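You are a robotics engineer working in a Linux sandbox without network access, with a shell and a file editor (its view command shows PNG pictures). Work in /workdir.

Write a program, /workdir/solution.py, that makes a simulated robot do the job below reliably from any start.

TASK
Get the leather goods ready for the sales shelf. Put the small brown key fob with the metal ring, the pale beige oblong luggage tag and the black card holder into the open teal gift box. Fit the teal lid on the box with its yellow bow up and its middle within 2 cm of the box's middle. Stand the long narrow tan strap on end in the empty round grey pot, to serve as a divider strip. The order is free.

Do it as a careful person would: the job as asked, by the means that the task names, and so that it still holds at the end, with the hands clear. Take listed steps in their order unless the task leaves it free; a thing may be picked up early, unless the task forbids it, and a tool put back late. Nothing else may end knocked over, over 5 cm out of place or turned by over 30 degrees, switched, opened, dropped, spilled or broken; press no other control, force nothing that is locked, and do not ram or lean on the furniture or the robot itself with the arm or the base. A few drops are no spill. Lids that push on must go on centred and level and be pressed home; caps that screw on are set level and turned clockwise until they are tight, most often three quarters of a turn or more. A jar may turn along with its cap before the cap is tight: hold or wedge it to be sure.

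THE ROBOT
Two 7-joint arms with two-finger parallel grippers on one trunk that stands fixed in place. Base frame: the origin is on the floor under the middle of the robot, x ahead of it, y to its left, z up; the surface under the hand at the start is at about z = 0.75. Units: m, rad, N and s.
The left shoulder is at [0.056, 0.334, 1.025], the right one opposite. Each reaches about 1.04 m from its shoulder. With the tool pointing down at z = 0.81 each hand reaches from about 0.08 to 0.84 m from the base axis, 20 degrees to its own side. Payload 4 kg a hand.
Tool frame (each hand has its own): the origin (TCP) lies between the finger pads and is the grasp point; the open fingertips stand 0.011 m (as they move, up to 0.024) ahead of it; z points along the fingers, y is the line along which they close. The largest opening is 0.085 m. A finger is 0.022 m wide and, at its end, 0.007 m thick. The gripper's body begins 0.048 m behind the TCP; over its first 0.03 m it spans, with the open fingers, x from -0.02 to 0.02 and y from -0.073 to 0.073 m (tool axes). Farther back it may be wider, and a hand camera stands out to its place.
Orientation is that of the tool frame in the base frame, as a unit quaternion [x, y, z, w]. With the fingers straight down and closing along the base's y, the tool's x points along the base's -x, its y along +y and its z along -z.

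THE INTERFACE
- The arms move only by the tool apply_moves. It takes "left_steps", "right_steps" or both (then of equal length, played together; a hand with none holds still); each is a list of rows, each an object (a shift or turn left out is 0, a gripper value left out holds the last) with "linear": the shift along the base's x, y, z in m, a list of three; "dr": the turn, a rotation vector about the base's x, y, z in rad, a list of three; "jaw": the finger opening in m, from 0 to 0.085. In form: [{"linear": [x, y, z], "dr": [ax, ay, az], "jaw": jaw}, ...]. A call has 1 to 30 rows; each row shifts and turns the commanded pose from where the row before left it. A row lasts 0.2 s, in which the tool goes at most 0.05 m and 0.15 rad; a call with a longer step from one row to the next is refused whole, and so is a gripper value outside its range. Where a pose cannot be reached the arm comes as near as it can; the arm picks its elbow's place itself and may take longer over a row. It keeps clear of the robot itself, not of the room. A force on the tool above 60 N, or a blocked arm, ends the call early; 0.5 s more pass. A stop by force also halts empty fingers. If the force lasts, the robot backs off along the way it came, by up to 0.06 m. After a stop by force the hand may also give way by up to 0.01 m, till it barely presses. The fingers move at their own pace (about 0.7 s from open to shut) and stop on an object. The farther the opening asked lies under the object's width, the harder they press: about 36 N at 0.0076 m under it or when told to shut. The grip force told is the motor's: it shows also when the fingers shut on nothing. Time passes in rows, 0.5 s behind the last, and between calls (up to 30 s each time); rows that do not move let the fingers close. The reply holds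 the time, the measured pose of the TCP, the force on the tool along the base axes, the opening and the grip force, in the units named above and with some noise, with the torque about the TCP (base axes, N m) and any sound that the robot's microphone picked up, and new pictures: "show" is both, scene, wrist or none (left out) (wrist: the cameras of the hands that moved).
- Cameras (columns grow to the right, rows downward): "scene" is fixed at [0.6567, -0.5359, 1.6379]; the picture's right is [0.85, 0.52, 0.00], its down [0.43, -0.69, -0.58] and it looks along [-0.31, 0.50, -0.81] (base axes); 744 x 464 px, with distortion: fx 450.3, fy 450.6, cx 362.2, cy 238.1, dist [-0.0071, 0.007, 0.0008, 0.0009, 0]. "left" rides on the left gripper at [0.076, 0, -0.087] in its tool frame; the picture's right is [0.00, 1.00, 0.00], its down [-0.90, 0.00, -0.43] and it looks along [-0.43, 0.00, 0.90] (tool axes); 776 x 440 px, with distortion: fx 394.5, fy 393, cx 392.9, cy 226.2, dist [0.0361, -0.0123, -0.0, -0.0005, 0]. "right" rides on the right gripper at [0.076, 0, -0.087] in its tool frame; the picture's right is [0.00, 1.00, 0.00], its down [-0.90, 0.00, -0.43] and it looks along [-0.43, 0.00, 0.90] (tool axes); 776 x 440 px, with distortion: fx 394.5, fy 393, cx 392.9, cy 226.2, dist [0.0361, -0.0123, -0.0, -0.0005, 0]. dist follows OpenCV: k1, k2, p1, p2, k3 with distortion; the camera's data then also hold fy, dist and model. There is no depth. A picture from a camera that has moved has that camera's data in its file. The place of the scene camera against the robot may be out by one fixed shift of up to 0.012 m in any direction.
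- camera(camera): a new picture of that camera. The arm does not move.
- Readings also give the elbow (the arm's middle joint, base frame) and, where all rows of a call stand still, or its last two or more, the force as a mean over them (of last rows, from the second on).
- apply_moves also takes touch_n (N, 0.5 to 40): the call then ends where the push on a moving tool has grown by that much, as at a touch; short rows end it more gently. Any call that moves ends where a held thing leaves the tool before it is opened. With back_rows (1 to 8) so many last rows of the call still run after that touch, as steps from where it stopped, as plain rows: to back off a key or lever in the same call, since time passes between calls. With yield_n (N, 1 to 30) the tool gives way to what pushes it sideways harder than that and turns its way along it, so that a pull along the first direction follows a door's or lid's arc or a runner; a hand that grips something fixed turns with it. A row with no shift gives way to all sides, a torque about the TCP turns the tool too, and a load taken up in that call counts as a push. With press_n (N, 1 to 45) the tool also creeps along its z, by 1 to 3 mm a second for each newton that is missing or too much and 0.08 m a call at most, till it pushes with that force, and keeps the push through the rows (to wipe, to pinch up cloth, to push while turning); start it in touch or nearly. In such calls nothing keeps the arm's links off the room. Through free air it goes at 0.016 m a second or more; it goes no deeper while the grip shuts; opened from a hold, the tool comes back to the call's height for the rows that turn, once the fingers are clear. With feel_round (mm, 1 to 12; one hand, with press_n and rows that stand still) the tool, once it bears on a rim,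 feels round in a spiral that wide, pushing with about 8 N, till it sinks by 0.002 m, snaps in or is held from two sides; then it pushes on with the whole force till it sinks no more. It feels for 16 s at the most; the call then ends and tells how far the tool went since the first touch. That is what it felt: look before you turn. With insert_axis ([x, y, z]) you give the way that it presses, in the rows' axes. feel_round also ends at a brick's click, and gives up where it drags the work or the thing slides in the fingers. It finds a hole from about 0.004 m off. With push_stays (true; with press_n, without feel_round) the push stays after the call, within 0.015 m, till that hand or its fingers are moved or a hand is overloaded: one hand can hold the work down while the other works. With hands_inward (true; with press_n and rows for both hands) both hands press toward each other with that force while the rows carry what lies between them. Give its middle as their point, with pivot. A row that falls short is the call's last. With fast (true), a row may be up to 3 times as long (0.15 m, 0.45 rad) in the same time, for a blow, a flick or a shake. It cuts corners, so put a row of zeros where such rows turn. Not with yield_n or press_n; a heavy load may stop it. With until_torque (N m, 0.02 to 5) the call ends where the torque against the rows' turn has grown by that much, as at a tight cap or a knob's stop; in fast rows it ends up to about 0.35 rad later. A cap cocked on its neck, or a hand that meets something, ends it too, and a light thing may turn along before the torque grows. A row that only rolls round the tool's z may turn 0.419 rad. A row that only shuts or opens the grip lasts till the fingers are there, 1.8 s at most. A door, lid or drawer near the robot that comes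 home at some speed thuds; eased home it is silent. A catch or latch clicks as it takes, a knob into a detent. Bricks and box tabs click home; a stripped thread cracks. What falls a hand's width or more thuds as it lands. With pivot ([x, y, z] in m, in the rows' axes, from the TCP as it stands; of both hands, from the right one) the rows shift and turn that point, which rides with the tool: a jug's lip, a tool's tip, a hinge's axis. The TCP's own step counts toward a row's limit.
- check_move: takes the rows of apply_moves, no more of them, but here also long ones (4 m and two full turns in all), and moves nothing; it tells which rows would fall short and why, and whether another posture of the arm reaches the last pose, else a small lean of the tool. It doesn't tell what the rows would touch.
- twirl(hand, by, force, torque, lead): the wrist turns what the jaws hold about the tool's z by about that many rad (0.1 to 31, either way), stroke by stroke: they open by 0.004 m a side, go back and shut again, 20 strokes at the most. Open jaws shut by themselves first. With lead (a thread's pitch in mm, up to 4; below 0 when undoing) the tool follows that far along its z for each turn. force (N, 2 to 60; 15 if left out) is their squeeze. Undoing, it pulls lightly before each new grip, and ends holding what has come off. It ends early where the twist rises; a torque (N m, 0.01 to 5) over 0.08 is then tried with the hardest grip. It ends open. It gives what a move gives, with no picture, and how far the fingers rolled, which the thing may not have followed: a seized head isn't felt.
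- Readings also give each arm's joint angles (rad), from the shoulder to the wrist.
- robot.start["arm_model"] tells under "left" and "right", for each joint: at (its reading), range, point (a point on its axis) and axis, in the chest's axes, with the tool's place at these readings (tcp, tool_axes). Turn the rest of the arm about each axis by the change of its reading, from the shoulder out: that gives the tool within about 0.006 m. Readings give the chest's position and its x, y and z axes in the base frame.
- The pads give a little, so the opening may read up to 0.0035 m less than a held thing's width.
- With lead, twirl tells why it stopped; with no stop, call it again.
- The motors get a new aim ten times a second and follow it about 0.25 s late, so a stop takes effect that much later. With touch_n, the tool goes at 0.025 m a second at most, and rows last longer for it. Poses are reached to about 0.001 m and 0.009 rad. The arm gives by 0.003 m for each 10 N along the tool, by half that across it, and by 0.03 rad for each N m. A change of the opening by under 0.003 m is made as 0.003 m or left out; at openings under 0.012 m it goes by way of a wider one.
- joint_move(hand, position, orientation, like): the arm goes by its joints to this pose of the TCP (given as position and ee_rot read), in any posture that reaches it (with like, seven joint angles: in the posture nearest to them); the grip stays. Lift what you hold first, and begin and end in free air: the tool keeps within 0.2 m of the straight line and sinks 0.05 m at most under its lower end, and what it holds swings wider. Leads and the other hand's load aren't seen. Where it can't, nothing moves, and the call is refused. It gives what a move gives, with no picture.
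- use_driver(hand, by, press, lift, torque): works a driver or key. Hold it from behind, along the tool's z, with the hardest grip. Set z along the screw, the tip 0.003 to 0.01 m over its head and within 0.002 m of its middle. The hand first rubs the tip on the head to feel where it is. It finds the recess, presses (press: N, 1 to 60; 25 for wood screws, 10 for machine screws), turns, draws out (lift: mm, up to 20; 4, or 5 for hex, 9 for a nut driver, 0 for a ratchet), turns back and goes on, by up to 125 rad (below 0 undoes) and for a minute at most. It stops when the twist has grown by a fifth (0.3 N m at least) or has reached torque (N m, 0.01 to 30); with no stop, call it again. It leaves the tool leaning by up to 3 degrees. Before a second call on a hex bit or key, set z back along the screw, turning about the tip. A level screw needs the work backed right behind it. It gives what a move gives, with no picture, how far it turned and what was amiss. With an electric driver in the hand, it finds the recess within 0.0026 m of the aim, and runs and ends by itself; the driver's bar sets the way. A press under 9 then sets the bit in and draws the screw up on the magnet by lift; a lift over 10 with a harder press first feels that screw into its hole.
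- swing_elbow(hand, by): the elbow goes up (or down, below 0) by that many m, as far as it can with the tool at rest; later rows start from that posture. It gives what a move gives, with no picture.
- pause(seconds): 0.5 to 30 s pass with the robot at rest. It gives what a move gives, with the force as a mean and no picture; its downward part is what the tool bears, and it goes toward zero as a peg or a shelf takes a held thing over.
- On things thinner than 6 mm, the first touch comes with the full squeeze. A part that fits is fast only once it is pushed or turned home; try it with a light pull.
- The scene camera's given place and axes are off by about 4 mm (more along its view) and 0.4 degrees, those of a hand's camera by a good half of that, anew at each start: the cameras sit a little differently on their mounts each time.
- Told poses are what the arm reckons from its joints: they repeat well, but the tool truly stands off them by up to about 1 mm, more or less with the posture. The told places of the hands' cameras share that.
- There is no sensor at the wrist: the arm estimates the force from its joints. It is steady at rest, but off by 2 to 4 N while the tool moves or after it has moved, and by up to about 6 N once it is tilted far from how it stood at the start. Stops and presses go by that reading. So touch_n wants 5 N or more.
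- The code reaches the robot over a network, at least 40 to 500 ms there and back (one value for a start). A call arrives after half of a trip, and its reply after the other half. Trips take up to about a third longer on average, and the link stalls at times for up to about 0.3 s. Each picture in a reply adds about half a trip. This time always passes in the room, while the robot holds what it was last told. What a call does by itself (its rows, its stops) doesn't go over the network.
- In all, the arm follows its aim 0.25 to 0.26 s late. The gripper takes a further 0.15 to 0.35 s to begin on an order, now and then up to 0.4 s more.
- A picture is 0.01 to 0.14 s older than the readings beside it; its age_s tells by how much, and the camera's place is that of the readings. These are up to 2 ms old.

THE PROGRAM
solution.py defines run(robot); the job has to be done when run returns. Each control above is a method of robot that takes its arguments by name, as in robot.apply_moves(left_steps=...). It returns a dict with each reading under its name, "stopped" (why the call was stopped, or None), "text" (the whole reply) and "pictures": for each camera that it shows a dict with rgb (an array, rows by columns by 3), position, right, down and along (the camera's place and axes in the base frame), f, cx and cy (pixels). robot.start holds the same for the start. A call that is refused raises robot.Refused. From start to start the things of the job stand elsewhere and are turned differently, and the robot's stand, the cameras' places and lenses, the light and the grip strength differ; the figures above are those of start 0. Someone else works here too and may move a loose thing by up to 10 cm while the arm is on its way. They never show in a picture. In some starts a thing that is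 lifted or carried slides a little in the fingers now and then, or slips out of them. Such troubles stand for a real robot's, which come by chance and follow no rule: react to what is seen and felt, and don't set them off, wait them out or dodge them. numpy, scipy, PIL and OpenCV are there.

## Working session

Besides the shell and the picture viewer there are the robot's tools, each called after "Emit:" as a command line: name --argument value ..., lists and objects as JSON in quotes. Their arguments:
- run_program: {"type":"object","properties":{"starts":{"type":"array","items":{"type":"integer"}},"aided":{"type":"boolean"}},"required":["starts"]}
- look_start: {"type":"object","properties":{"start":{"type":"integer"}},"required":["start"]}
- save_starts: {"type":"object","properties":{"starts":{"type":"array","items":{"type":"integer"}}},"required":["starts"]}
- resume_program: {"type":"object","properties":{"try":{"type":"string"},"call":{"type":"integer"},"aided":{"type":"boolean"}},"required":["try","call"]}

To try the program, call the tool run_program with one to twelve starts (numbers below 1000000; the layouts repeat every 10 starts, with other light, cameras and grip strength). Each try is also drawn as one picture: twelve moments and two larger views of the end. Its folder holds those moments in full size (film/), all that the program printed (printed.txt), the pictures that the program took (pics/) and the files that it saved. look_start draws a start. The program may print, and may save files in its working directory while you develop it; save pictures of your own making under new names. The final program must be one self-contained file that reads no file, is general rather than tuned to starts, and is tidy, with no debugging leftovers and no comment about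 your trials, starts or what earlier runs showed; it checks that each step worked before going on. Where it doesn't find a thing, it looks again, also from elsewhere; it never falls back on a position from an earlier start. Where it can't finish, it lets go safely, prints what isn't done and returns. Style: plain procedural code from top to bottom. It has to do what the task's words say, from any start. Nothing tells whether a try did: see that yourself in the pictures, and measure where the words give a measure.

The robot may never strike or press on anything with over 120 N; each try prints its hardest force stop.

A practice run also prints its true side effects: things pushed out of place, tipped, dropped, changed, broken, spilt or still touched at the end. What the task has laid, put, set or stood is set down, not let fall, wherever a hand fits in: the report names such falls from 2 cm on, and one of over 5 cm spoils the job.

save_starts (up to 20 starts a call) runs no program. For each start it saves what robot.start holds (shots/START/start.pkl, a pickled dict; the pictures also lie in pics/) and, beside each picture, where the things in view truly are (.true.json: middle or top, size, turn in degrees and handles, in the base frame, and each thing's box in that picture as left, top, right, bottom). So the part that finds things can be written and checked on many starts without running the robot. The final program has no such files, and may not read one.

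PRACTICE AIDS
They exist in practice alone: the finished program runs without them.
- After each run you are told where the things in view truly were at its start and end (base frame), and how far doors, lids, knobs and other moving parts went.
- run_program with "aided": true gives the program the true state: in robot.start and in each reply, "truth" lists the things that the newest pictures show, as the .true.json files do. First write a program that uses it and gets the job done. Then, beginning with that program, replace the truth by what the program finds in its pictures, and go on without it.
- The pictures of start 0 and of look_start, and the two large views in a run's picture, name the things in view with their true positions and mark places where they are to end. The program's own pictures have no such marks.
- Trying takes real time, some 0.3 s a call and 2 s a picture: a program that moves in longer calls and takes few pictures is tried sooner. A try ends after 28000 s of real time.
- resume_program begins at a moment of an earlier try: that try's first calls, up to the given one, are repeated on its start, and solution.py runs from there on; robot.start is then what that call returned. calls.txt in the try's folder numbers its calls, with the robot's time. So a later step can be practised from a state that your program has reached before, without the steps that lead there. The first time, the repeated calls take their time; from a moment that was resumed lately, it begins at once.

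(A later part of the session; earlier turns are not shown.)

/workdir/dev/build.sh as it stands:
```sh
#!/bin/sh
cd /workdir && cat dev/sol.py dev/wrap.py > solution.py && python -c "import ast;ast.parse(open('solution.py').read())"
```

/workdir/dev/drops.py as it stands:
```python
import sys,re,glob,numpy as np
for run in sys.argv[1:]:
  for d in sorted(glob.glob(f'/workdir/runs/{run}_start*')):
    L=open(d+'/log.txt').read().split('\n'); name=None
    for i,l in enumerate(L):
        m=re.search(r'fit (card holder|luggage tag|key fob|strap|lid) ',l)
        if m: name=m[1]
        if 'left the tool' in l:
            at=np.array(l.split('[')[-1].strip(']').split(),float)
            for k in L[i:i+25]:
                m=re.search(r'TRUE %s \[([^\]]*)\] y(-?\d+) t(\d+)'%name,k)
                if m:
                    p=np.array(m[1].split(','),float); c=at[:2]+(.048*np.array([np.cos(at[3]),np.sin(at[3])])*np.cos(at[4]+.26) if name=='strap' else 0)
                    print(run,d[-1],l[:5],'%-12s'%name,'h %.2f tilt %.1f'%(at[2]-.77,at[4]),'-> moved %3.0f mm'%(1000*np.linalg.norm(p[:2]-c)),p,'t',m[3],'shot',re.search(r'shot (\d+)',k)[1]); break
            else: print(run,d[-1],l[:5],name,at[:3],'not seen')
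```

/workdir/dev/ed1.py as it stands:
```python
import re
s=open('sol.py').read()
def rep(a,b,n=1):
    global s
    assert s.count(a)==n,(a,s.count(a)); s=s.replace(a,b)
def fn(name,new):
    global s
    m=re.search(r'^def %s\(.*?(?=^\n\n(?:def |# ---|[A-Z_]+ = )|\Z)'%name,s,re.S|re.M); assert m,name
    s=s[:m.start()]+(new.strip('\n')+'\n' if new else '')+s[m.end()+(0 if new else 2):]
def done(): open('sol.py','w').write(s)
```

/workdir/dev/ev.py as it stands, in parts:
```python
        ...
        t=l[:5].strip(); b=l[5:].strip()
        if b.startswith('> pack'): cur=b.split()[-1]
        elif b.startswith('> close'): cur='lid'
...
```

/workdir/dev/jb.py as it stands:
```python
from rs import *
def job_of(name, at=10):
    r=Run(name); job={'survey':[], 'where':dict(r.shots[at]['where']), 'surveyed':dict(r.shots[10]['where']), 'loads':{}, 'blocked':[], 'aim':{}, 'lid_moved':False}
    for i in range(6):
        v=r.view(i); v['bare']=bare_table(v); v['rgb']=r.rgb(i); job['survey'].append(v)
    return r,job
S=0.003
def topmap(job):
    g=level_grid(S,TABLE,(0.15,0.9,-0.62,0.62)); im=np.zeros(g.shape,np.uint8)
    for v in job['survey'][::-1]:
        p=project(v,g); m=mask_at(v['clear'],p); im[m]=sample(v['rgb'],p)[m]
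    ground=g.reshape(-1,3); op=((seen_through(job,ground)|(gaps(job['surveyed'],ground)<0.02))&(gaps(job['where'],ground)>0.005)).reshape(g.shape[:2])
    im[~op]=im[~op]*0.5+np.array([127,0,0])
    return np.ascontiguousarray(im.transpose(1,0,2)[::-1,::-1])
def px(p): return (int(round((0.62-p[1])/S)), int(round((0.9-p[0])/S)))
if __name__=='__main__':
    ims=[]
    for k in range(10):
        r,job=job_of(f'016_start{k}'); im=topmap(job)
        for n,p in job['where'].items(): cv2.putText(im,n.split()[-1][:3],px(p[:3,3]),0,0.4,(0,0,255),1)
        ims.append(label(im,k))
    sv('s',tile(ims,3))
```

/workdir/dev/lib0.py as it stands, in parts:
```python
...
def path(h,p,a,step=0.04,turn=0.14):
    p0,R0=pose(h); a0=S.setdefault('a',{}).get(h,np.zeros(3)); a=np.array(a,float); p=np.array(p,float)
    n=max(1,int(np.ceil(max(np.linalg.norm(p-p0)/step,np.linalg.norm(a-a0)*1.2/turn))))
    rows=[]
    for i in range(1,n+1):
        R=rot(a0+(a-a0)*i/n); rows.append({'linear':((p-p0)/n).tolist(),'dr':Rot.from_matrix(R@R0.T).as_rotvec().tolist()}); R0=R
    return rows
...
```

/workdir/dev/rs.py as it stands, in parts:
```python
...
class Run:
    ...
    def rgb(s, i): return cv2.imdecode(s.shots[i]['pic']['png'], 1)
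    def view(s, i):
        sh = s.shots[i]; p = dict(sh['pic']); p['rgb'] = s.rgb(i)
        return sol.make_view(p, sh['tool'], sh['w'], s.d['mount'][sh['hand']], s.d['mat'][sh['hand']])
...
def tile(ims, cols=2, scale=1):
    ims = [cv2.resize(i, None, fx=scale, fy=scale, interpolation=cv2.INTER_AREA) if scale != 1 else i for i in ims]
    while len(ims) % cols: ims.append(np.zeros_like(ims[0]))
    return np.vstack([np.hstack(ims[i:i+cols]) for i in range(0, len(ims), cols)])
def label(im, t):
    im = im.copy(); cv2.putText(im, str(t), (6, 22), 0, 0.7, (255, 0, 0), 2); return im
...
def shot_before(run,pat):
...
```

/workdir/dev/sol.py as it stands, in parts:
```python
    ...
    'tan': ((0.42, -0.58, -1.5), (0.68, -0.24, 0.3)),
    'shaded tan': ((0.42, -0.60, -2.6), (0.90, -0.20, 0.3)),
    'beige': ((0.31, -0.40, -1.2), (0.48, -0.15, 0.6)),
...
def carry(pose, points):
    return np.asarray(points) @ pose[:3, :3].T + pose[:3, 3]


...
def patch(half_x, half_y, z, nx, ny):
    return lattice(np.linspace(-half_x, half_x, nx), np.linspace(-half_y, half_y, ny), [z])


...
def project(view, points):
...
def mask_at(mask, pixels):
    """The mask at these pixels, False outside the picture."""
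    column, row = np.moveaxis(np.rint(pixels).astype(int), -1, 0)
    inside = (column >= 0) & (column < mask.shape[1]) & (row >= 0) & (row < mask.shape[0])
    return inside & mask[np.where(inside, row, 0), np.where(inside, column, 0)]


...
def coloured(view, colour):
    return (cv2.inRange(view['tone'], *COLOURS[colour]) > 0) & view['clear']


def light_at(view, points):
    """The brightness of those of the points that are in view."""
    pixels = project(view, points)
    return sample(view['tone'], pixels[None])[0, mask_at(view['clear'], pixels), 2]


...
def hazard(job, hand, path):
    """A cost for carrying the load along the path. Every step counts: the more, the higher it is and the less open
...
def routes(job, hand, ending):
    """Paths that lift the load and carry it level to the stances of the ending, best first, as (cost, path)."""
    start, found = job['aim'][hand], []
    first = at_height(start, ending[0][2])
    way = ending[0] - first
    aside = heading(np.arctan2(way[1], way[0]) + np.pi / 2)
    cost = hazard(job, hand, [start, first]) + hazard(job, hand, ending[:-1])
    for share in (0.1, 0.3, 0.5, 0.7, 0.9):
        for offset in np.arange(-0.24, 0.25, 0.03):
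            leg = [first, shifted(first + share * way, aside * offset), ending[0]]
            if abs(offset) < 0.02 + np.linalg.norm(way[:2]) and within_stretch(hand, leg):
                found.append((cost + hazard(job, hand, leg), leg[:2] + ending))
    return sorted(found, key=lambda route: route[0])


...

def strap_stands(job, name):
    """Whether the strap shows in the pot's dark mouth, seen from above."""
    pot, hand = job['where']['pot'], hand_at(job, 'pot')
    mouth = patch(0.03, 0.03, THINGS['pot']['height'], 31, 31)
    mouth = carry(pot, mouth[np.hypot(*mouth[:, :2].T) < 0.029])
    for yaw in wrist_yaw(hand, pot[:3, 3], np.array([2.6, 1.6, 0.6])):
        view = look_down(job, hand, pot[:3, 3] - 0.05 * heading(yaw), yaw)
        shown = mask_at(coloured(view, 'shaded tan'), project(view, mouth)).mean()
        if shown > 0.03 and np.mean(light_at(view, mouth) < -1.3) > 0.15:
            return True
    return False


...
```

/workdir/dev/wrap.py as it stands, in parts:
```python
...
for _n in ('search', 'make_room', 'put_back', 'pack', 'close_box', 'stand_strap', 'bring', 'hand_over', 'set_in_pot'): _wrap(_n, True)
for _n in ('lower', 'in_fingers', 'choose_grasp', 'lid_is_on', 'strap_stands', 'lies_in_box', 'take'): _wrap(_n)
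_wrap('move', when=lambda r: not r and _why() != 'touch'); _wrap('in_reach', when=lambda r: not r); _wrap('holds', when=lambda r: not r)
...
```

View /workdir/view/s.png

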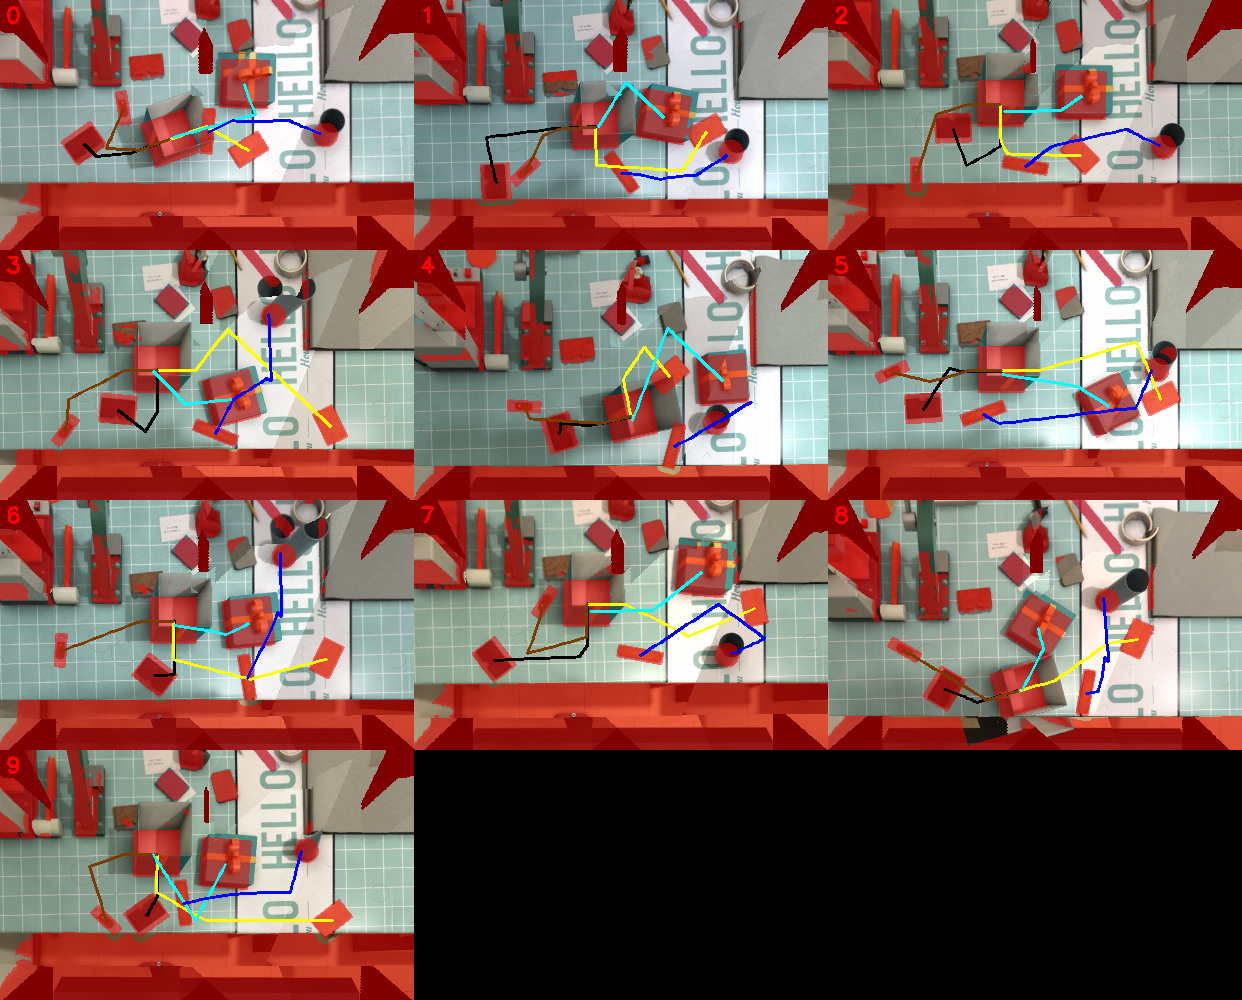

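```bash
cd /workdir/dev; python - <<'EOF'
from ed1 import *
rep("hazard(job, hand, ending[:-1])","hazard(job, hand, ending[:1] + ending[:-1])")
done()
EOF
python t9.py
```

```text
0 holder l E4/4 c0.246 h0.13 0.4s | tag l E4/4 c0.323 h0.13 0.4s | fob l E4/4 c0.322 h0.14 0.3s | lid r E1/1 c0.224 h0.24 0.1s | strap r E54/46 c0.204 h0.16 5.9s
1 holder l E4/4 c0.306 h0.13 0.5s | tag r E4/4 c0.442 h0.13 0.4s | fob l E4/4 c0.316 h0.14 0.4s | lid r E1/1 c0.190 h0.24 0.1s | strap r E36/34 c0.072 h0.06 4.0s
2 holder l E4/4 c0.263 h0.13 0.4s | tag l E4/4 c0.318 h0.13 0.4s | fob l E4/4 c0.308 h0.14 0.5s | lid r E1/1 c0.163 h0.24 0.1s | strap r E41/34 c0.085 h0.06 4.1s
3 holder l E4/4 c0.286 h0.13 0.4s | tag r E4/2 c0.398 h0.13 0.3s | fob l E4/4 c0.294 h0.14 0.4s | lid l E1/1 c0.222 h0.24 0.1s | strap r E30/25 c0.129 h0.16 3.3s
4 holder l E4/4 c0.239 h0.13 0.4s | tag r E4/4 c0.283 h0.13 0.4s | fob l E4/4 c0.316 h0.14 0.4s | lid r E1/1 c0.239 h0.24 0.1s | strap r E14/11 c0.146 h0.16 1.0s
5 holder l E4/4 c0.283 h0.13 0.4s | tag r E4/2 c0.422 h0.14 0.3s | fob l E4/4 c0.284 h0.14 0.5s | lid r E1/1 c0.204 h0.24 0.1s | strap r E53/51 c0.090 h0.06 6.0s
6 holder l E4/4 c0.271 h0.13 0.4s | tag r E4/2 c0.361 h0.13 0.3s | fob l E4/4 c0.284 h0.14 0.5s | lid r E1/1 c0.200 h0.24 0.1s | strap r E27/26 c0.077 h0.06 2.5s
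7 holder l E4/4 c0.288 h0.13 0.5s | tag r E4/2 c0.328 h0.13 0.3s | fob l E4/4 c0.286 h0.15 0.3s | lid r E1/1 c0.187 h0.24 0.1s | strap r E36/28 c0.076 h0.06 2.6s
8 holder l E4/4 c0.241 h0.13 0.4s | tag r E4/4 c0.274 h0.13 0.4s | fob l E4/4 c0.329 h0.14 0.4s | lid r E1/1 c0.180 h0.24 0.1s | strap r E47/44 c0.071 h0.06 3.9s
9 holder l E4/4 c0.266 h0.13 0.4s | tag r E4/2 c0.443 h0.13 0.3s | fob l E4/4 c0.303 h0.14 0.4s | lid l E1/1 c0.217 h0.24 0.1s | strap r E53/49 c0.071 h0.06 6.3s
```

View /workdir/view/s.png

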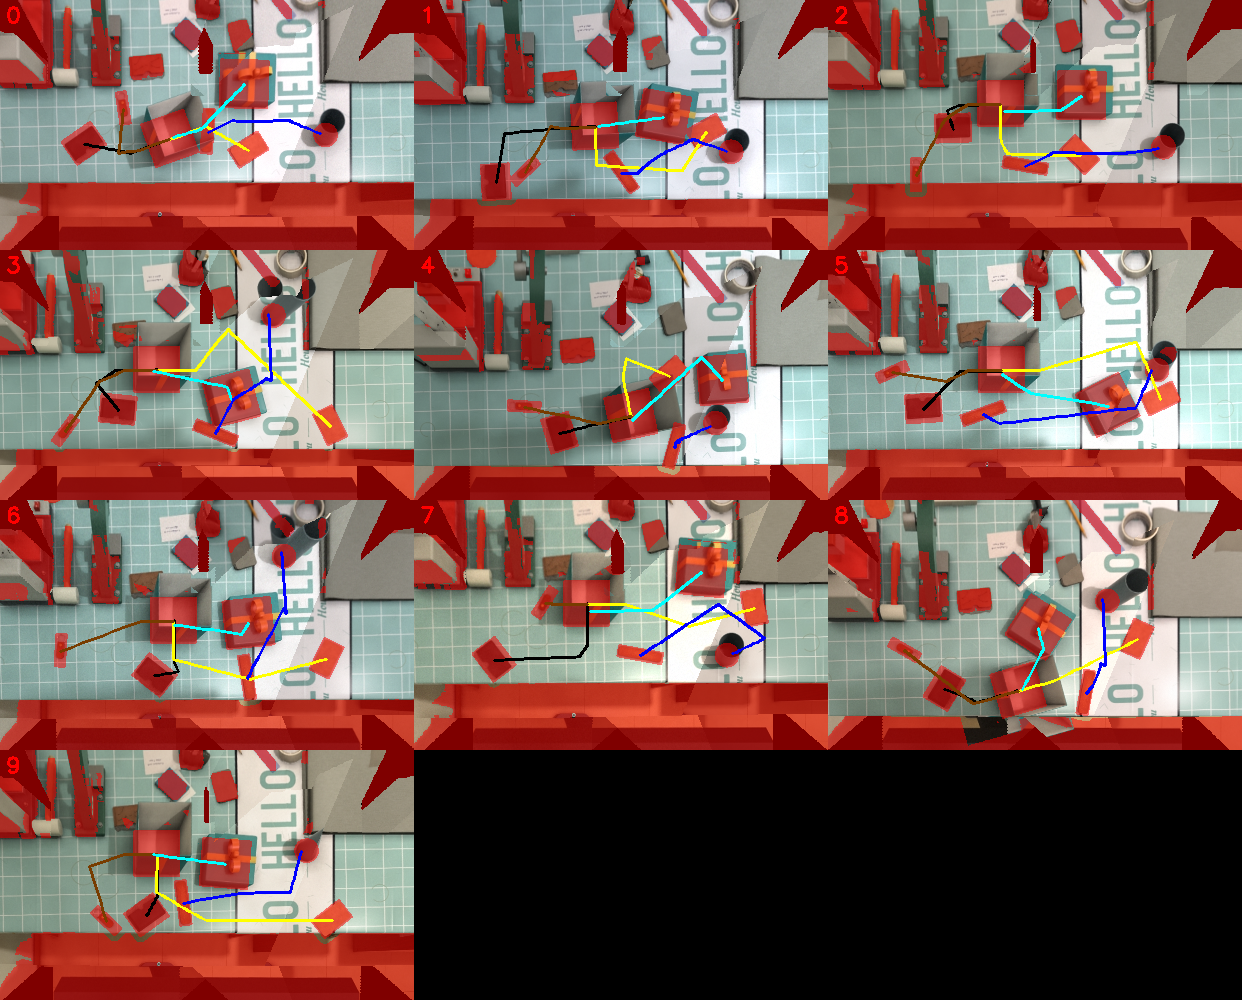

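```bash
cd /workdir/dev; cat > t10.py <<'EOF'
from rs import *
import glob,os
ims=[]
for d in sorted(glob.glob('../runs/01[356]_start*')):
    n=os.path.basename(d); r=Run(n)
    for i,l in shot_before(n,r'strap_stands')[:2]:
      for j in (i-1,i):
        sh=r.shots[j]
        if sh['load'] or 'pot' not in sh['where'] or abs(sh['tool'][2,2])<.98: continue
        v=r.view(j); pot=sh['where']['pot']
        m=patch(.03,.03,.085,31,31); m=carry(pot,m[np.hypot(*m[:,:2].T)<.029]); p=project(v,m); c=p.mean(0)
        if not mask_at(v['clear'],p).mean()>.8: continue
        shown=mask_at(coloured(v,'shaded tan'),p).mean(); dk=np.mean(light_at(v,m)<-1.3); T=sh['T'].get('strap')
        print(n,j,l.split()[-1],'shown %.3f dark %.2f'%(shown,dk),T and (T['centre'],T['tilt']))
        ims.append(label(cv2.getRectSubPix(r.rgb(j),(160,160),(float(c[0]),float(c[1]))),f'{n[1:3]}-{n[-1]} {j}'))
cv2.imwrite('/workdir/view/s2.png',tile(ims,8)[...,::-1])
EOF
python t10.py
```

```text
013_start0 46 False shown 0.000 dark 0.98 ([0.681, -0.347, 0.763], 166)
013_start1 32 False shown 0.000 dark 0.80 ([0.421, -0.135, 0.751], 0)
013_start1 39 False shown 0.000 dark 0.95 ([0.258, -0.111, 0.029], 25)
013_start2 40 False shown 0.000 dark 0.92 ([0.401, 0.028, 0.751], 0)
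013_start2 55 False shown 0.000 dark 0.93 ([0.402, 0.028, 0.751], 0)
013_start3 34 False shown 0.000 dark 0.90 ([0.833, -0.084, 0.751], 0)
013_start5 30 False shown 0.000 dark 0.94 ([0.466, -0.127, 0.751], 0)
013_start5 42 False shown 0.000 dark 0.89 ([0.662, -0.306, 0.76], 7)
013_start6 33 False shown 0.000 dark 0.85 ([0.834, -0.061, 0.758], 158)
013_start7 36 False shown 0.000 dark 0.89 ([0.467, -0.113, 0.751], 180)
013_start7 46 False shown 0.186 dark 0.83 ([0.443, -0.308, 0.815], 67)
013_start8 43 False shown 0.000 dark 0.63 ([0.322, -0.15, 0.751], 0)
013_start8 58 False shown 0.000 dark 0.60 ([0.2, 0.033, 0.047], 0)
013_start9 42 False shown 0.000 dark 0.45 ([0.749, -0.362, 0.765], 179)Traceback (most recent call last):
  File "/workdir/dev/t10.py", line 5, in <module>
    n=os.path.basename(d); r=Run(n)
                             ~~~^^^
  File "/workdir/dev/rs.py", line 8, in __init__
    s.d = pickle.load(open(f'/workdir/runs/{name}/shots.pkl','rb')); s.shots = s.d['shots']
                      ~~~~^^^^^^^^^^^^^^^^^^^^^^^^^^^^^^^^^^^^^^^^
FileNotFoundError: [Errno 2] No such file or directory: '/workdir/runs/015_start9/shots.pkl'
```

```bash
cd /workdir/dev; sed -i 's/01\[356\]/016/' t10.py; python t10.py; sed -i "s/'strap_stands', 'lies_in_box', 'take')/'strap_stands', 'lies_in_box', 'take', 'achieve')/" wrap.py; sed -i "s/cur=b.split()\[-1\]/cur=b.split()[-1]/" ev.py; sh build.sh
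```

```text
016_start0 45 True shown 0.143 dark 0.71 ([0.507, -0.343, 0.818], 79)
016_start1 192 True shown 0.120 dark 0.78 ([0.436, -0.314, 0.817], 77)
016_start2 56 False shown 0.062 dark 0.74 ([0.465, -0.369, 0.817], 77)
016_start2 57 False shown 0.030 dark 0.91 ([0.465, -0.369, 0.817], 77)
016_start4 62 True shown 0.102 dark 0.83 ([0.365, -0.267, 0.819], 85)
016_start7 73 False shown 0.039 dark 0.81 ([0.441, -0.302, 0.817], 75)
016_start7 74 False shown 0.065 dark 0.89 ([0.441, -0.302, 0.817], 75)
016_start8 52 True shown 0.374 dark 0.90 ([0.6, -0.238, 0.818], 82)
016_start9 35 False shown 0.029 dark 0.85 ([0.598, -0.28, 0.818], 80)
016_start9 36 False shown 0.080 dark 0.86 ([0.598, -0.28, 0.818], 80)
```

```bash
cd /workdir/dev; sed -i 's/if shown > 0.03 and/if shown > 0.02 and/' sol.py; sh build.sh
```

```text
(no output)
```

Emit:
run_program --starts '[100,101,102,103,104,105,106,107,108,109]' --aided true

```text
start 100: the program ran to its end; ended at 398 s after 226 calls; force stops 0; side effects: none; picture: runs/017_start100/film.png
truly, at the start (base frame, m): leather key fob middle [0.584, 0.253, 0.753], turned -170.0 degrees; gift box top [0.482, 0.11, 0.754], turned -161.0 degrees; leather luggage tag middle [0.448, -0.125, 0.751], turned 32.0 degrees; plain card holder middle [0.461, 0.365, 0.753], turned 125.0 degrees; box lid middle [0.645, -0.113, 0.776], turned -92.0 degrees; gift box middle [0.482, 0.11, 0.798], turned -161.0 degrees; leather strap middle [0.505, -0.003, 0.751], turned 85.0 degrees; brush pot top [0.492, -0.356, 0.754], turned -87.0 degrees; brush pot middle [0.492, -0.356, 0.792], turned -87.0 degrees; brown whisker middle [0.688, 0.204, 0.756], turned -62.0 degrees; brown whisker middle [0.694, 0.155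, 0.756], turned 74.0 degrees; brown nose middle [0.701, 0.181, 0.755], turned 96.0 degrees; brown cat holder middle [0.694, 0.18, 0.753], turned 96.0 degrees; rivet press ram middle [0.79, 0.3, 0.895], slid to -0.0 (shut 0.0, open 0.026); crooked brown whisker middle [0.709, 0.209, 0.756], turned 144.0 degrees; brown whisker middle [0.713, 0.157, 0.756], turned -62.0 degrees
truly, at the end (base frame, m): leather key fob middle [0.487, 0.116, 0.765], turned -116.0 degrees; gift box top [0.482, 0.11, 0.754], turned -161.0 degrees; leather luggage tag middle [0.485, 0.109, 0.761], turned 65.0 degrees; plain card holder middle [0.488, 0.104, 0.757], turned -158.0 degrees; box lid middle [0.481, 0.11, 0.847], turned -71.0 degrees; gift box middle [0.482, 0.11, 0.798], turned -161.0 degrees; leather strap middle [0.489, -0.363, 0.81], turned 160.0 degrees; brush pot top [0.492, -0.356, 0.754], turned -87.0 degrees; brush pot middle [0.492, -0.356, 0.792], turned -87.0 degrees
truly, parts that move: rivet press ram slides from 0 (shut) to 26 (open) mm: -0 at the start, -0 to -0 on the way, -0 at the end; rivet press lever turns from 0 (shut) to 55 (open) degrees: -0 at the start, -0 to -0 on the way, -0 at the end; hot stamp ram slides from 0 (shut) to 26 (open) mm: -0 at the start, -0 to -0 on the way, -0 at the end; hot stamp lever turns from 0 (shut) to 55 (open) degrees: -0 at the start, -0 to -0 on the way, -0 at the end; hot stamp switch turns from -12 (shut) to 12 (open) degrees: -12 at the start, -12 to -12 on the way, -12 at the end
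The goods are in the closed box and the strap stands in the pot.

start 101: the program ran to its end; ended at 570 s after 320 calls; force stops 0; side effects: none; picture: runs/017_start101/film.png
truly, at the start (base frame, m): leather key fob middle [0.391, 0.277, 0.753], turned 133.0 degrees; gift box top [0.52, 0.077, 0.754], turned 3.0 degrees; leather luggage tag middle [0.503, -0.256, 0.751], turned -151.0 degrees; plain card holder middle [0.352, 0.381, 0.753], turned 3.0 degrees; box lid middle [0.548, -0.129, 0.776], turned -10.0 degrees; gift box middle [0.52, 0.077, 0.798], turned 3.0 degrees; leather strap middle [0.381, -0.004, 0.751], turned -54.0 degrees; brush pot top [0.442, -0.331, 0.754], turned -12.0 degrees; brush pot middle [0.442, -0.331, 0.792], turned -12.0 degrees
truly, at the end (base frame, m): leather key fob middle [0.527, 0.069, 0.765], turned 139.0 degrees; gift box top [0.52, 0.077, 0.754], turned 3.0 degrees; leather luggage tag middle [0.519, 0.075, 0.761], turned -140.0 degrees; plain card holder middle [0.515, 0.08, 0.757], turned 47.0 degrees; box lid middle [0.52, 0.078, 0.847], turned -87.0 degrees; gift box middle [0.52, 0.077, 0.798], turned 3.0 degrees; leather strap middle [0.451, -0.313, 0.819], turned 160.0 degrees; brush pot top [0.442, -0.331, 0.754], turned -12.0 degrees; brush pot middle [0.442, -0.331, 0.792], turned -12.0 degrees; nylon mallet middle [0.693, 0.414, 0.77], turned -1.0 degrees
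truly, parts that move: rivet press lever turns from 0 (shut) to 55 (open) degrees: -0 at the start, -0 to -0 on the way, -0 at the end; rivet press ram slides from 0 (shut) to 26 (open) mm: -0 at the start, -0 to -0 on the way, -0 at the end
The goods are in the closed box and the strap stands in the pot.

start 102: the program ran to its end; ended at 389 s after 214 calls; force stops 0; side effects: none; picture: runs/017_start102/film.png
truly, at the start (base frame, m): leather key fob middle [0.387, 0.355, 0.753], turned 179.0 degrees; gift box top [0.59, 0.1, 0.754], turned 90.0 degrees; leather luggage tag middle [0.434, -0.137, 0.751], turned -45.0 degrees; plain card holder middle [0.523, 0.244, 0.753], turned -88.0 degrees; box lid middle [0.612, -0.141, 0.776], turned 179.0 degrees; gift box middle [0.59, 0.1, 0.798], turned 90.0 degrees; leather strap middle [0.402, 0.027, 0.751], turned -10.0 degrees; brush pot middle [0.457, -0.386, 0.792], turned -147.0 degrees; brown whisker middle [0.688, 0.204, 0.756], turned -62.0 degrees; rivet press ram middle [0.79, 0.3, 0.895], slid to -0.0 (shut 0.0, open 0.026); rivet press lever middle [0.828, 0.334, 1.039], turned to -0.0 degrees (shut 0.0, open 55.0); brown whisker middle [0.694, 0.155, 0.756], turned 74.0 degrees; brown nose middle [0.701, 0.181, 0.755], turned 96.0 degrees; brown cat holder middle [0.694, 0.18, 0.753], turned 96.0 degrees; crooked brown whisker middle [0.709, 0.209, 0.756], turned 144.0 degrees
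truly, at the end (base frame, m): leather key fob middle [0.597, 0.09, 0.766], turned 134.0 degrees; gift box top [0.59, 0.1, 0.754], turned 90.0 degrees; leather luggage tag middle [0.589, 0.1, 0.761], turned -45.0 degrees; plain card holder middle [0.594, 0.095, 0.757], turned -134.0 degrees; box lid middle [0.59, 0.1, 0.847], turned -180.0 degrees; gift box middle [0.59, 0.1, 0.798], turned 90.0 degrees; leather strap middle [0.456, -0.366, 0.818], turned 5.0 degrees; brush pot top [0.457, -0.386, 0.754], turned -148.0 degrees; brush pot middle [0.457, -0.386, 0.792], turned -148.0 degrees
truly, parts that move: rivet press ram slides from 0 (shut) to 26 (open) mm: -0 at the start, -0 to -0 on the way, -0 at the end; rivet press lever turns from 0 (shut) to 55 (open) degrees: -0 at the start, -0 to -0 on the way, -0 at the end; hot stamp ram slides from 0 (shut) to 26 (open) mm: -0 at the start, -0 to -0 on the way, -0 at the end
The goods are in the closed box and the strap stands in the pot.

start 103: the program ran to its end; ended at 319 s after 192 calls; force stops 0; side effects: none; picture: runs/017_start103/film.png
truly, at the start (base frame, m): leather key fob middle [0.365, 0.418, 0.753], turned 142.0 degrees; gift box top [0.54, 0.15, 0.754], turned 90.0 degrees; leather luggage tag middle [0.372, -0.369, 0.751], turned -63.0 degrees; plain card holder middle [0.413, 0.268, 0.753], turned 84.0 degrees; box lid middle [0.452, -0.074, 0.776], turned 14.0 degrees; gift box middle [0.54, 0.15, 0.798], turned 90.0 degrees; leather strap middle [0.348, -0.026, 0.751], turned 158.0 degrees; brush pot top [0.7, -0.2, 0.754], turned 50.0 degrees; brush pot middle [0.7, -0.2, 0.792], turned 50.0 degrees; rivet press lever middle [0.778, 0.384, 1.039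], turned to -0.0 degrees (shut 0.0, open 55.0); rivet press ram middle [0.74, 0.35, 0.895], slid to -0.0 (shut 0.0, open 0.026)
truly, at the end (base frame, m): box lid middle [0.541, 0.15, 0.847], turned 90.0 degrees; gift box middle [0.54, 0.15, 0.798], turned 90.0 degrees; leather strap middle [0.712, -0.215, 0.818], turned 37.0 degrees; brush pot top [0.7, -0.2, 0.754], turned 49.0 degrees; rivet press lever middle [0.778, 0.384, 1.039], turned to -0.0 degrees (shut 0.0, open 55.0); rivet press ram middle [0.74, 0.35, 0.895], slid to -0.0 (shut 0.0, open 0.026)
truly, parts that move: rivet press lever turns from 0 (shut) to 55 (open) degrees: -0 at the start, -0 to -0 on the way, -0 at the end; rivet press ram slides from 0 (shut) to 26 (open) mm: -0 at the start, -0 to -0 on the way, -0 at the end; hot stamp ram slides from 0 (shut) to 26 (open) mm: -0 at the start, -0 to -0 on the way, -0 at the end
The goods are in the closed box and the strap stands in the pot.

start 104: the program ran to its end; ended at 362 s after 192 calls; force stops 0; side effects: none; picture: runs/017_start104/film.png
truly, at the start (base frame, m): leather key fob middle [0.429, 0.302, 0.753], turned -93.0 degrees; gift box top [0.402, -0.028, 0.754], turned 12.0 degrees; leather luggage tag middle [0.522, -0.145, 0.751], turned -140.0 degrees; plain card holder middle [0.351, 0.177, 0.753], turned -163.0 degrees; box lid middle [0.507, -0.305, 0.776], turned 4.0 degrees; gift box middle [0.402, -0.028, 0.798], turned 12.0 degrees; leather strap middle [0.31, -0.159, 0.751], turned 75.0 degrees; brush pot top [0.377, -0.283, 0.754], turned 0.0 degrees; brush pot middle [0.377, -0.283, 0.792], turned 0.0 degrees; rivet press lever middle [0.728, 0.284, 1.039], turned to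 -0.0 degrees (shut 0.0, open 55.0); rivet press ram middle [0.69, 0.25, 0.895], slid to -0.0 (shut 0.0, open 0.026); brown whisker middle [0.594, 0.105, 0.756], turned 74.0 degrees; brown whisker middle [0.588, 0.155, 0.756], turned -62.0 degrees; brown nose middle [0.601, 0.131, 0.755], turned 96.0 degrees; brown cat holder middle [0.593, 0.13, 0.753], turned 96.0 degrees; brown whisker middle [0.613, 0.107, 0.756], turned -62.0 degrees
truly, at the end (base frame, m): leather key fob middle [0.409, -0.019, 0.766], turned -123.0 degrees; gift box top [0.402, -0.028, 0.754], turned 12.0 degrees; leather luggage tag middle [0.402, -0.028, 0.761], turned -123.0 degrees; plain card holder middle [0.409, -0.03, 0.757], turned -124.0 degrees; box lid middle [0.402, -0.028, 0.847], turned 11.0 degrees; gift box middle [0.402, -0.028, 0.798], turned 12.0 degrees; leather strap middle [0.372, -0.265, 0.817], turned 19.0 degrees; brush pot top [0.377, -0.283, 0.754], turned 0.0 degrees; brush pot middle [0.377, -0.283, 0.792], turned 0.0 degrees; rivet press lever middle [0.728, 0.284, 1.039], turned to -0.0 degrees (shut 0.0, open 55.0); rivet press ram middle [0.69, 0.25, 0.895], slid to -0.0 (shut 0.0, open 0.026); nylon mallet middle [0.643, 0.364, 0.77], turned -1.0 degrees
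truly, parts that move: rivet press lever turns from 0 (shut) to 55 (open) degrees: -0 at the start, -0 to -0 on the way, -0 at the end; rivet press ram slides from 0 (shut) to 26 (open) mm: -0 at the start, -0 to -0 on the way, -0 at the end; hot stamp ram slides from 0 (shut) to 26 (open) mm: -0 at the start, -0 to -0 on the way, -0 at the end
The goods are in the closed box and the strap stands in the pot.

start 105: the program ran to its end; ended at 352 s after 202 calls; force stops 0; side effects: none; picture: runs/017_start105/film.png
truly, at the start (base frame, m): leather key fob middle [0.528, 0.438, 0.753], turned -65.0 degrees; gift box top [0.54, 0.1, 0.754], turned 90.0 degrees; leather luggage tag middle [0.452, -0.377, 0.751], turned -155.0 degrees; plain card holder middle [0.431, 0.335, 0.753], turned -86.0 degrees; box lid middle [0.433, -0.219, 0.776], turned -154.0 degrees; gift box middle [0.54, 0.1, 0.798], turned 90.0 degrees; leather strap middle [0.408, 0.155, 0.751], turned 20.0 degrees; rivet press lever middle [0.778, 0.334, 1.039], turned to -0.0 degrees (shut 0.0, open 55.0); rivet press ram middle [0.74, 0.3, 0.895], slid to -0.0 (shut 0.0, open 0.026); brush pot middle [0.537, -0.367, 0.792], turned -84.0 degrees; brown whisker middle [0.638, 0.205, 0.756], turned -62.0 degrees; brown whisker middle [0.644, 0.155, 0.756], turned 74.0 degrees; brown nose middle [0.651, 0.181, 0.755], turned 96.0 degrees; brown cat holder middle [0.643, 0.18, 0.753], turned 96.0 degrees
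truly, at the end (base frame, m): leather key fob middle [0.533, 0.108, 0.766], turned -44.0 degrees; gift box top [0.54, 0.101, 0.754], turned 91.0 degrees; leather luggage tag middle [0.541, 0.102, 0.761], turned -134.0 degrees; plain card holder middle [0.536, 0.106, 0.757], turned -68.0 degrees; box lid middle [0.54, 0.101, 0.847], turned -179.0 degrees; gift box middle [0.54, 0.101, 0.798], turned 91.0 degrees; leather strap middle [0.543, -0.349, 0.818], turned -15.0 degrees; brush pot middle [0.537, -0.367, 0.792], turned -84.0 degrees; rivet press lever middle [0.778, 0.334, 1.039], turned to -0.0 degrees (shut 0.0, open 55.0); rivet press ram middle [0.74, 0.3, 0.895], slid to -0.0 (shut 0.0, open 0.026); nylon mallet middle [0.693, 0.414, 0.77], turned -1.0 degrees
truly, parts that move: rivet press lever turns from 0 (shut) to 55 (open) degrees: -0 at the start, -0 to -0 on the way, -0 at the end; rivet press ram slides from 0 (shut) to 26 (open) mm: -0 at the start, -0 to -0 on the way, -0 at the end; hot stamp ram slides from 0 (shut) to 26 (open) mm: -0 at the start, -0 to -0 on the way, -0 at the end
The goods are in the closed box and the strap stands in the pot.

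start 106: the program ran to its end; ended at 662 s after 312 calls; force stops 0; side effects: none; picture: runs/017_start106/film.png
truly, at the start (base frame, m): leather key fob middle [0.46, 0.438, 0.753], turned 176.0 degrees; gift box top [0.54, 0.1, 0.754], turned 90.0 degrees; leather luggage tag middle [0.424, -0.359, 0.751], turned -116.0 degrees; plain card holder middle [0.369, 0.162, 0.753], turned 52.0 degrees; box lid middle [0.53, -0.124, 0.776], turned -174.0 degrees; gift box middle [0.54, 0.1, 0.798], turned 90.0 degrees; leather strap middle [0.368, -0.12, 0.751], turned -81.0 degrees; brush pot top [0.73, -0.232, 0.754], turned -107.0 degrees; rivet press lever middle [0.778, 0.334, 1.039], turned to -0.0 degrees (shut 0.0, open 55.0); rivet press ram middle [0.74, 0.3, 0.895], slid to -0.0 (shut 0.0, open 0.026); brown whisker middle [0.638, 0.204, 0.756], turned -62.0 degrees; brown nose middle [0.651, 0.181, 0.755], turned 96.0 degrees; brown cat holder middle [0.644, 0.18, 0.753], turned 96.0 degrees
truly, at the end (base frame, m): leather key fob middle [0.505, 0.042, 0.765], turned 136.0 degrees; gift box top [0.497, 0.049, 0.754], turned 90.0 degrees; leather luggage tag middle [0.503, 0.057, 0.761], turned -131.0 degrees; plain card holder middle [0.493, 0.056, 0.757], turned 46.0 degrees; box lid middle [0.496, 0.05, 0.847], turned -179.0 degrees; gift box middle [0.497, 0.049, 0.798], turned 90.0 degrees; leather strap middle [0.749, -0.23, 0.818], turned -85.0 degrees; brush pot top [0.73, -0.232, 0.754], turned -107.0 degrees; rivet press lever middle [0.778, 0.334, 1.039], turned to -0.0 degrees (shut 0.0, open 55.0); rivet press ram middle [0.74, 0.3, 0.895], slid to -0.0 (shut 0.0, open 0.026); nylon mallet middle [0.693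, 0.413, 0.77], turned -1.0 degrees
truly, parts that move: rivet press lever turns from 0 (shut) to 55 (open) degrees: -0 at the start, -0 to -0 on the way, -0 at the end; rivet press ram slides from 0 (shut) to 26 (open) mm: -0 at the start, -0 to -0 on the way, -0 at the end; hot stamp lever turns from 0 (shut) to 55 (open) degrees: -0 at the start, -0 to -0 on the way, -0 at the end; hot stamp ram slides from 0 (shut) to 26 (open) mm: -0 at the start, -0 to -0 on the way, -0 at the end
The goods are in the closed box and the strap stands in the pot.

start 107: the program ran to its end; ended at 398 s after 192 calls; force stops 0; side effects: none; picture: runs/017_start107/film.png
truly, at the start (base frame, m): leather key fob middle [0.581, 0.233, 0.753], turned -30.0 degrees; gift box top [0.59, 0.1, 0.754], turned 90.0 degrees; leather luggage tag middle [0.576, -0.4, 0.751], turned 101.0 degrees; plain card holder middle [0.417, 0.386, 0.753], turned 37.0 degrees; box lid middle [0.685, -0.242, 0.776], turned 175.0 degrees; gift box middle [0.59, 0.1, 0.798], turned 90.0 degrees; leather strap middle [0.435, -0.058, 0.751], turned -10.0 degrees; brush pot top [0.433, -0.318, 0.754], turned -129.0 degrees; brush pot middle [0.433, -0.318, 0.792], turned -129.0 degrees; rivet press lever middle [0.828, 0.334, 1.039], turned to -0.0 degrees (shut 0.0, open 55.0)
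truly, at the end (base frame, m): leather key fob middle [0.582, 0.108, 0.766], turned -44.0 degrees; gift box top [0.59, 0.1, 0.754], turned 90.0 degrees; leather luggage tag middle [0.59, 0.101, 0.761], turned 135.0 degrees; plain card holder middle [0.587, 0.102, 0.757], turned 46.0 degrees; box lid middle [0.591, 0.1, 0.847], turned 180.0 degrees; gift box middle [0.59, 0.1, 0.798], turned 90.0 degrees; leather strap middle [0.439, -0.336, 0.818], turned 19.0 degrees; brush pot top [0.433, -0.318, 0.754], turned -129.0 degrees; brush pot middle [0.433, -0.318, 0.792], turned -129.0 degrees
truly, parts that move: rivet press lever turns from 0 (shut) to 55 (open) degrees: -0 at the start, -0 to -0 on the way, -0 at the end; rivet press ram slides from 0 (shut) to 26 (open) mm: -0 at the start, -0 to -0 on the way, -0 at the end
The goods are in the closed box and the strap stands in the pot.

start 108: the program ran to its end; ended at 348 s after 192 calls; force stops 0; side effects: none; picture: runs/017_start108/film.png
truly, at the start (base frame, m): leather key fob middle [0.443, 0.379, 0.753], turned 62.0 degrees; gift box top [0.328, 0.048, 0.754], turned 16.0 degrees; leather luggage tag middle [0.483, -0.307, 0.751], turned 66.0 degrees; plain card holder middle [0.329, 0.264, 0.753], turned 149.0 degrees; box lid middle [0.518, -0.011, 0.776], turned -32.0 degrees; gift box middle [0.328, 0.048, 0.798], turned 16.0 degrees; leather strap middle [0.322, -0.155, 0.751], turned 80.0 degrees; brush pot top [0.596, -0.218, 0.754], turned 146.0 degrees; rivet press lever middle [0.728, 0.334, 1.039], turned to -0.0 degrees (shut 0.0, open 55.0); rivet press ram middle [0.69, 0.3, 0.895], slid to -0.0 (shut 0.0, open 0.026); brown whisker middle [0.588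, 0.205, 0.756], turned -62.0 degrees; crooked brown whisker middle [0.609, 0.209, 0.756], turned 144.0 degrees; brown nose middle [0.601, 0.181, 0.755], turned 96.0 degrees; brown cat holder middle [0.593, 0.18, 0.753], turned 96.0 degrees; brown whisker middle [0.594, 0.155, 0.756], turned 74.0 degrees; nylon mallet middle [0.643, 0.414, 0.77], turned -1.0 degrees
truly, at the end (base frame, m): leather key fob middle [0.322, 0.037, 0.766], turned 61.0 degrees; gift box top [0.328, 0.048, 0.754], turned 16.0 degrees; leather luggage tag middle [0.327, 0.047, 0.761], turned 61.0 degrees; plain card holder middle [0.324, 0.042, 0.757], turned 152.0 degrees; box lid middle [0.327, 0.048, 0.847], turned -74.0 degrees; gift box middle [0.328, 0.048, 0.798], turned 16.0 degrees; leather strap middle [0.592, -0.237, 0.818], turned -14.0 degrees; brush pot top [0.596, -0.218, 0.754], turned 146.0 degrees; rivet press lever middle [0.728, 0.334, 1.039], turned to -0.0 degrees (shut 0.0, open 55.0); rivet press ram middle [0.69, 0.3, 0.895], slid to -0.0 (shut 0.0, open 0.026); hot stamp lever middle [0.719, 0.576, 1.05], turned to -0.0 degrees (shut 0.0, open 55.0); nylon mallet middle [0.643, 0.414, 0.77], turned -1.0 degrees; brush pot middle [0.596, -0.218, 0.792], turned 146.0 degrees; hot stamp press middle [0.672, 0.535, 0.862], turned 90.0 degrees; hot stamp ram middle [0.7, 0.535, 0.872], slid to -0.0 (shut 0.0, open 0.026); brown whisker middle [0.588, 0.205, 0.756], turned -62.0 degrees
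truly, parts that move: rivet press lever turns from 0 (shut) to 55 (open) degrees: -0 at the start, -0 to -0 on the way, -0 at the end; rivet press ram slides from 0 (shut) to 26 (open) mm: -0 at the start, -0 to -0 on the way, -0 at the end; hot stamp lever turns from 0 (shut) to 55 (open) degrees: -0 at the start, -0 to -0 on the way, -0 at the end; hot stamp ram slides from 0 (shut) to 26 (open) mm: -0 at the start, -0 to -0 on the way, -0 at the end
The goods are in the closed box and the strap stands in the pot.

start 109: the program ran to its end; ended at 437 s after 234 calls; force stops 0; side effects: none; picture: runs/017_start109/film.png
truly, at the start (base frame, m): leather key fob middle [0.393, 0.31, 0.753], turned -132.0 degrees; gift box top [0.59, 0.15, 0.754], turned 90.0 degrees; leather luggage tag middle [0.392, -0.376, 0.751], turned 38.0 degrees; plain card holder middle [0.41, 0.185, 0.753], turned -54.0 degrees; box lid middle [0.558, -0.055, 0.776], turned -4.0 degrees; gift box middle [0.59, 0.15, 0.798], turned 90.0 degrees; leather strap middle [0.44, 0.071, 0.751], turned 98.0 degrees; brush pot top [0.597, -0.3, 0.754], turned 61.0 degrees; brush pot middle [0.597, -0.3, 0.792], turned 61.0 degrees; brown whisker middle [0.694, 0.205, 0.756], turned 74.0 degrees; brown whisker middle [0.688, 0.254, 0.756], turned -62.0 degrees
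truly, at the end (base frame, m): box lid middle [0.591, 0.149, 0.847], turned 90.0 degrees; gift box middle [0.591, 0.149, 0.798], turned 90.0 degrees; leather strap middle [0.596, -0.28, 0.819], turned 2.0 degrees; brush pot top [0.597, -0.3, 0.754], turned 60.0 degrees; brush pot middle [0.597, -0.3, 0.792], turned 60.0 degrees
truly, parts that move: rivet press lever turns from 0 (shut) to 55 (open) degrees: -0 at the start, -0 to -0 on the way, -0 at the end; rivet press ram slides from 0 (shut) to 26 (open) mm: -0 at the start, -0 to -0 on the way, -0 at the end
The goods are in the closed box and the strap stands in the pot.
```

```bash
cd /workdir; cp dev/sol.py dev/sol_v4.py; python dev/ev.py 017 900; cd dev; python drops.py 017
```

```text
100 66:holder? 72:holder? 94:holder+ 100:LOST[0.8853] 100:back OK 130:back 134:tag? 159:tag+ 162:LOST[0.8848] 162:back 194:tag+ OK 241:fob+ 247:shifted OK 284:lid+ OK 319:slide 338:strap? 365:strap+ OK
101 44:slide 60:holder? 84:holder+ 87:LOST[0.8861] 87:back 98:holder? 123:holder+ OK 155:slide 175:tag? 196:tag+ 201:LOST[0.8833] 201:back 204:short 205:short 206:short no 218:tag? no 228:slide 246:tag? 255:slide 272:tag? 303:back 307:tag? 331:tag+ 334:LOST[0.8845] 334:back 337:short 338:short 340:short no 353:tag? no 364:slide 385:tag? 409:tag+ 414:LOST[0.884] 414:back OK 442:fob+ 449:shifted OK 488:lid+ OK 538:strap+ OK
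102 74:holder+ OK 127:tag+ OK 176:fob? 185:fob? 209:fob+ 215:shifted OK 251:short 255:lid+ 259:short noroute 259:back 302:lid+ OK 357:strap+ OK
103 68:holder+ 79:LOST[0.8468] 82:shifted 82:back OK 109:tag? 116:tag? 140:tag+ OK 186:fob+ OK 232:lid+ OK 285:strap+ OK
104 73:holder+ OK 126:tag+ OK 175:fob+ OK 225:lid? 248:lid? 272:lid+ OK 331:strap+ OK
105 64:holder+ 71:LOST[0.8859] 71:back OK 82:slide 99:tag? 105:tag? 127:tag+ OK 172:fob? 193:fob? 217:fob+ OK 262:lid+ OK 314:strap+ OK
106 81:holder+ 84:LOST[0.8857] 84:back 115:holder+ 120:LOST[0.8858] 120:back 127:search-box no 150:holder? no 164:slide 187:holder? 215:holder+ OK 276:tag+ 280:LOST[0.884] 280:back 293:tag? 321:tag+ 325:LOST[0.8844] 325:back no 343:tag? 354:slide 373:tag? 405:tag+ 411:LOST[0.8843] 411:back OK 447:fob+ 455:shifted OK 504:lid+ OK 567:strap+ 573:LOST[0.8086] 573:back 592:strap? 630:strap+ OK
107 85:holder+ OK 141:tag+ OK 195:fob+ OK 248:lid+ OK 308:strap? 330:strap? 365:strap+ OK
108 71:holder? 79:holder? no 115:holder+ 122:shifted OK 170:tag+ OK 216:fob+ 224:shifted OK 263:lid+ OK 314:strap+ OK
109 70:holder+ OK relay 126:LOST[0.8855] 126:back 129:tag? 140:tag? relay 168:back 179:tag? 204:tag+ 208:LOST[0.8842] 208:back 218:tag? 244:tag+ OK 297:fob+ OK 346:lid+ OK 403:strap+ OK
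017 0   100 card holder  h 0.12 tilt 0.0 -> moved   9 mm [0.487 0.104 0.757] t 0 shot 15
017 0   162 luggage tag  h 0.11 tilt -0.0 -> moved  25 mm [ 0.466 -0.096  0.751] t 0 shot 20
017 1    87 card holder  h 0.12 tilt -0.0 -> moved  40 mm [0.445 0.363 0.753] t 0 shot 13
017 1   201 luggage tag  h 0.11 tilt -0.0 -> moved  41 mm [0.65  0.043 0.752] t 0 shot 21
017 1   334 luggage tag  h 0.11 tilt -0.0 -> moved  34 mm [0.638 0.041 0.751] t 0 shot 30
017 1   414 luggage tag  h 0.11 tilt -0.0 -> moved   1 mm [0.52  0.078 0.761] t 3 shot 36
017 3    79 card holder  h 0.08 tilt 0.0 -> moved   5 mm [0.54  0.153 0.757] t 0 shot 13
017 5    71 card holder  h 0.12 tilt 0.0 -> moved   7 mm [0.536 0.105 0.757] t 0 shot 12
017 6    84 card holder  h 0.12 tilt 0.0 -> moved  17 mm [0.377 0.156 0.753] t 0 shot 12
017 6   120 card holder  h 0.12 tilt -0.0 -> moved  75 mm [0.376 0.086 0.753] t 0 shot 14
017 6   280 luggage tag  h 0.11 tilt -0.0 -> moved  56 mm [ 0.408 -0.28   0.751] t 0 shot 27
017 6   325 luggage tag  h 0.11 tilt -0.0 -> moved  45 mm [ 0.371 -0.083  0.754] t 2 shot 30
017 6   411 luggage tag  h 0.11 tilt -0.0 -> moved  10 mm [0.503 0.056 0.761] t 3 shot 35
017 6   573 strap        h 0.04 tilt -0.3 -> moved  68 mm [ 0.505 -0.203  0.751] t 0 shot 47
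017 9   126 luggage tag  h 0.12 tilt 0.0 -> moved  39 mm [ 0.434 -0.273  0.751] t 0 shot 16
017 9   208 luggage tag  h 0.11 tilt 0.0 -> moved  42 mm [0.418 0.028 0.754] t 2 shot 21
```

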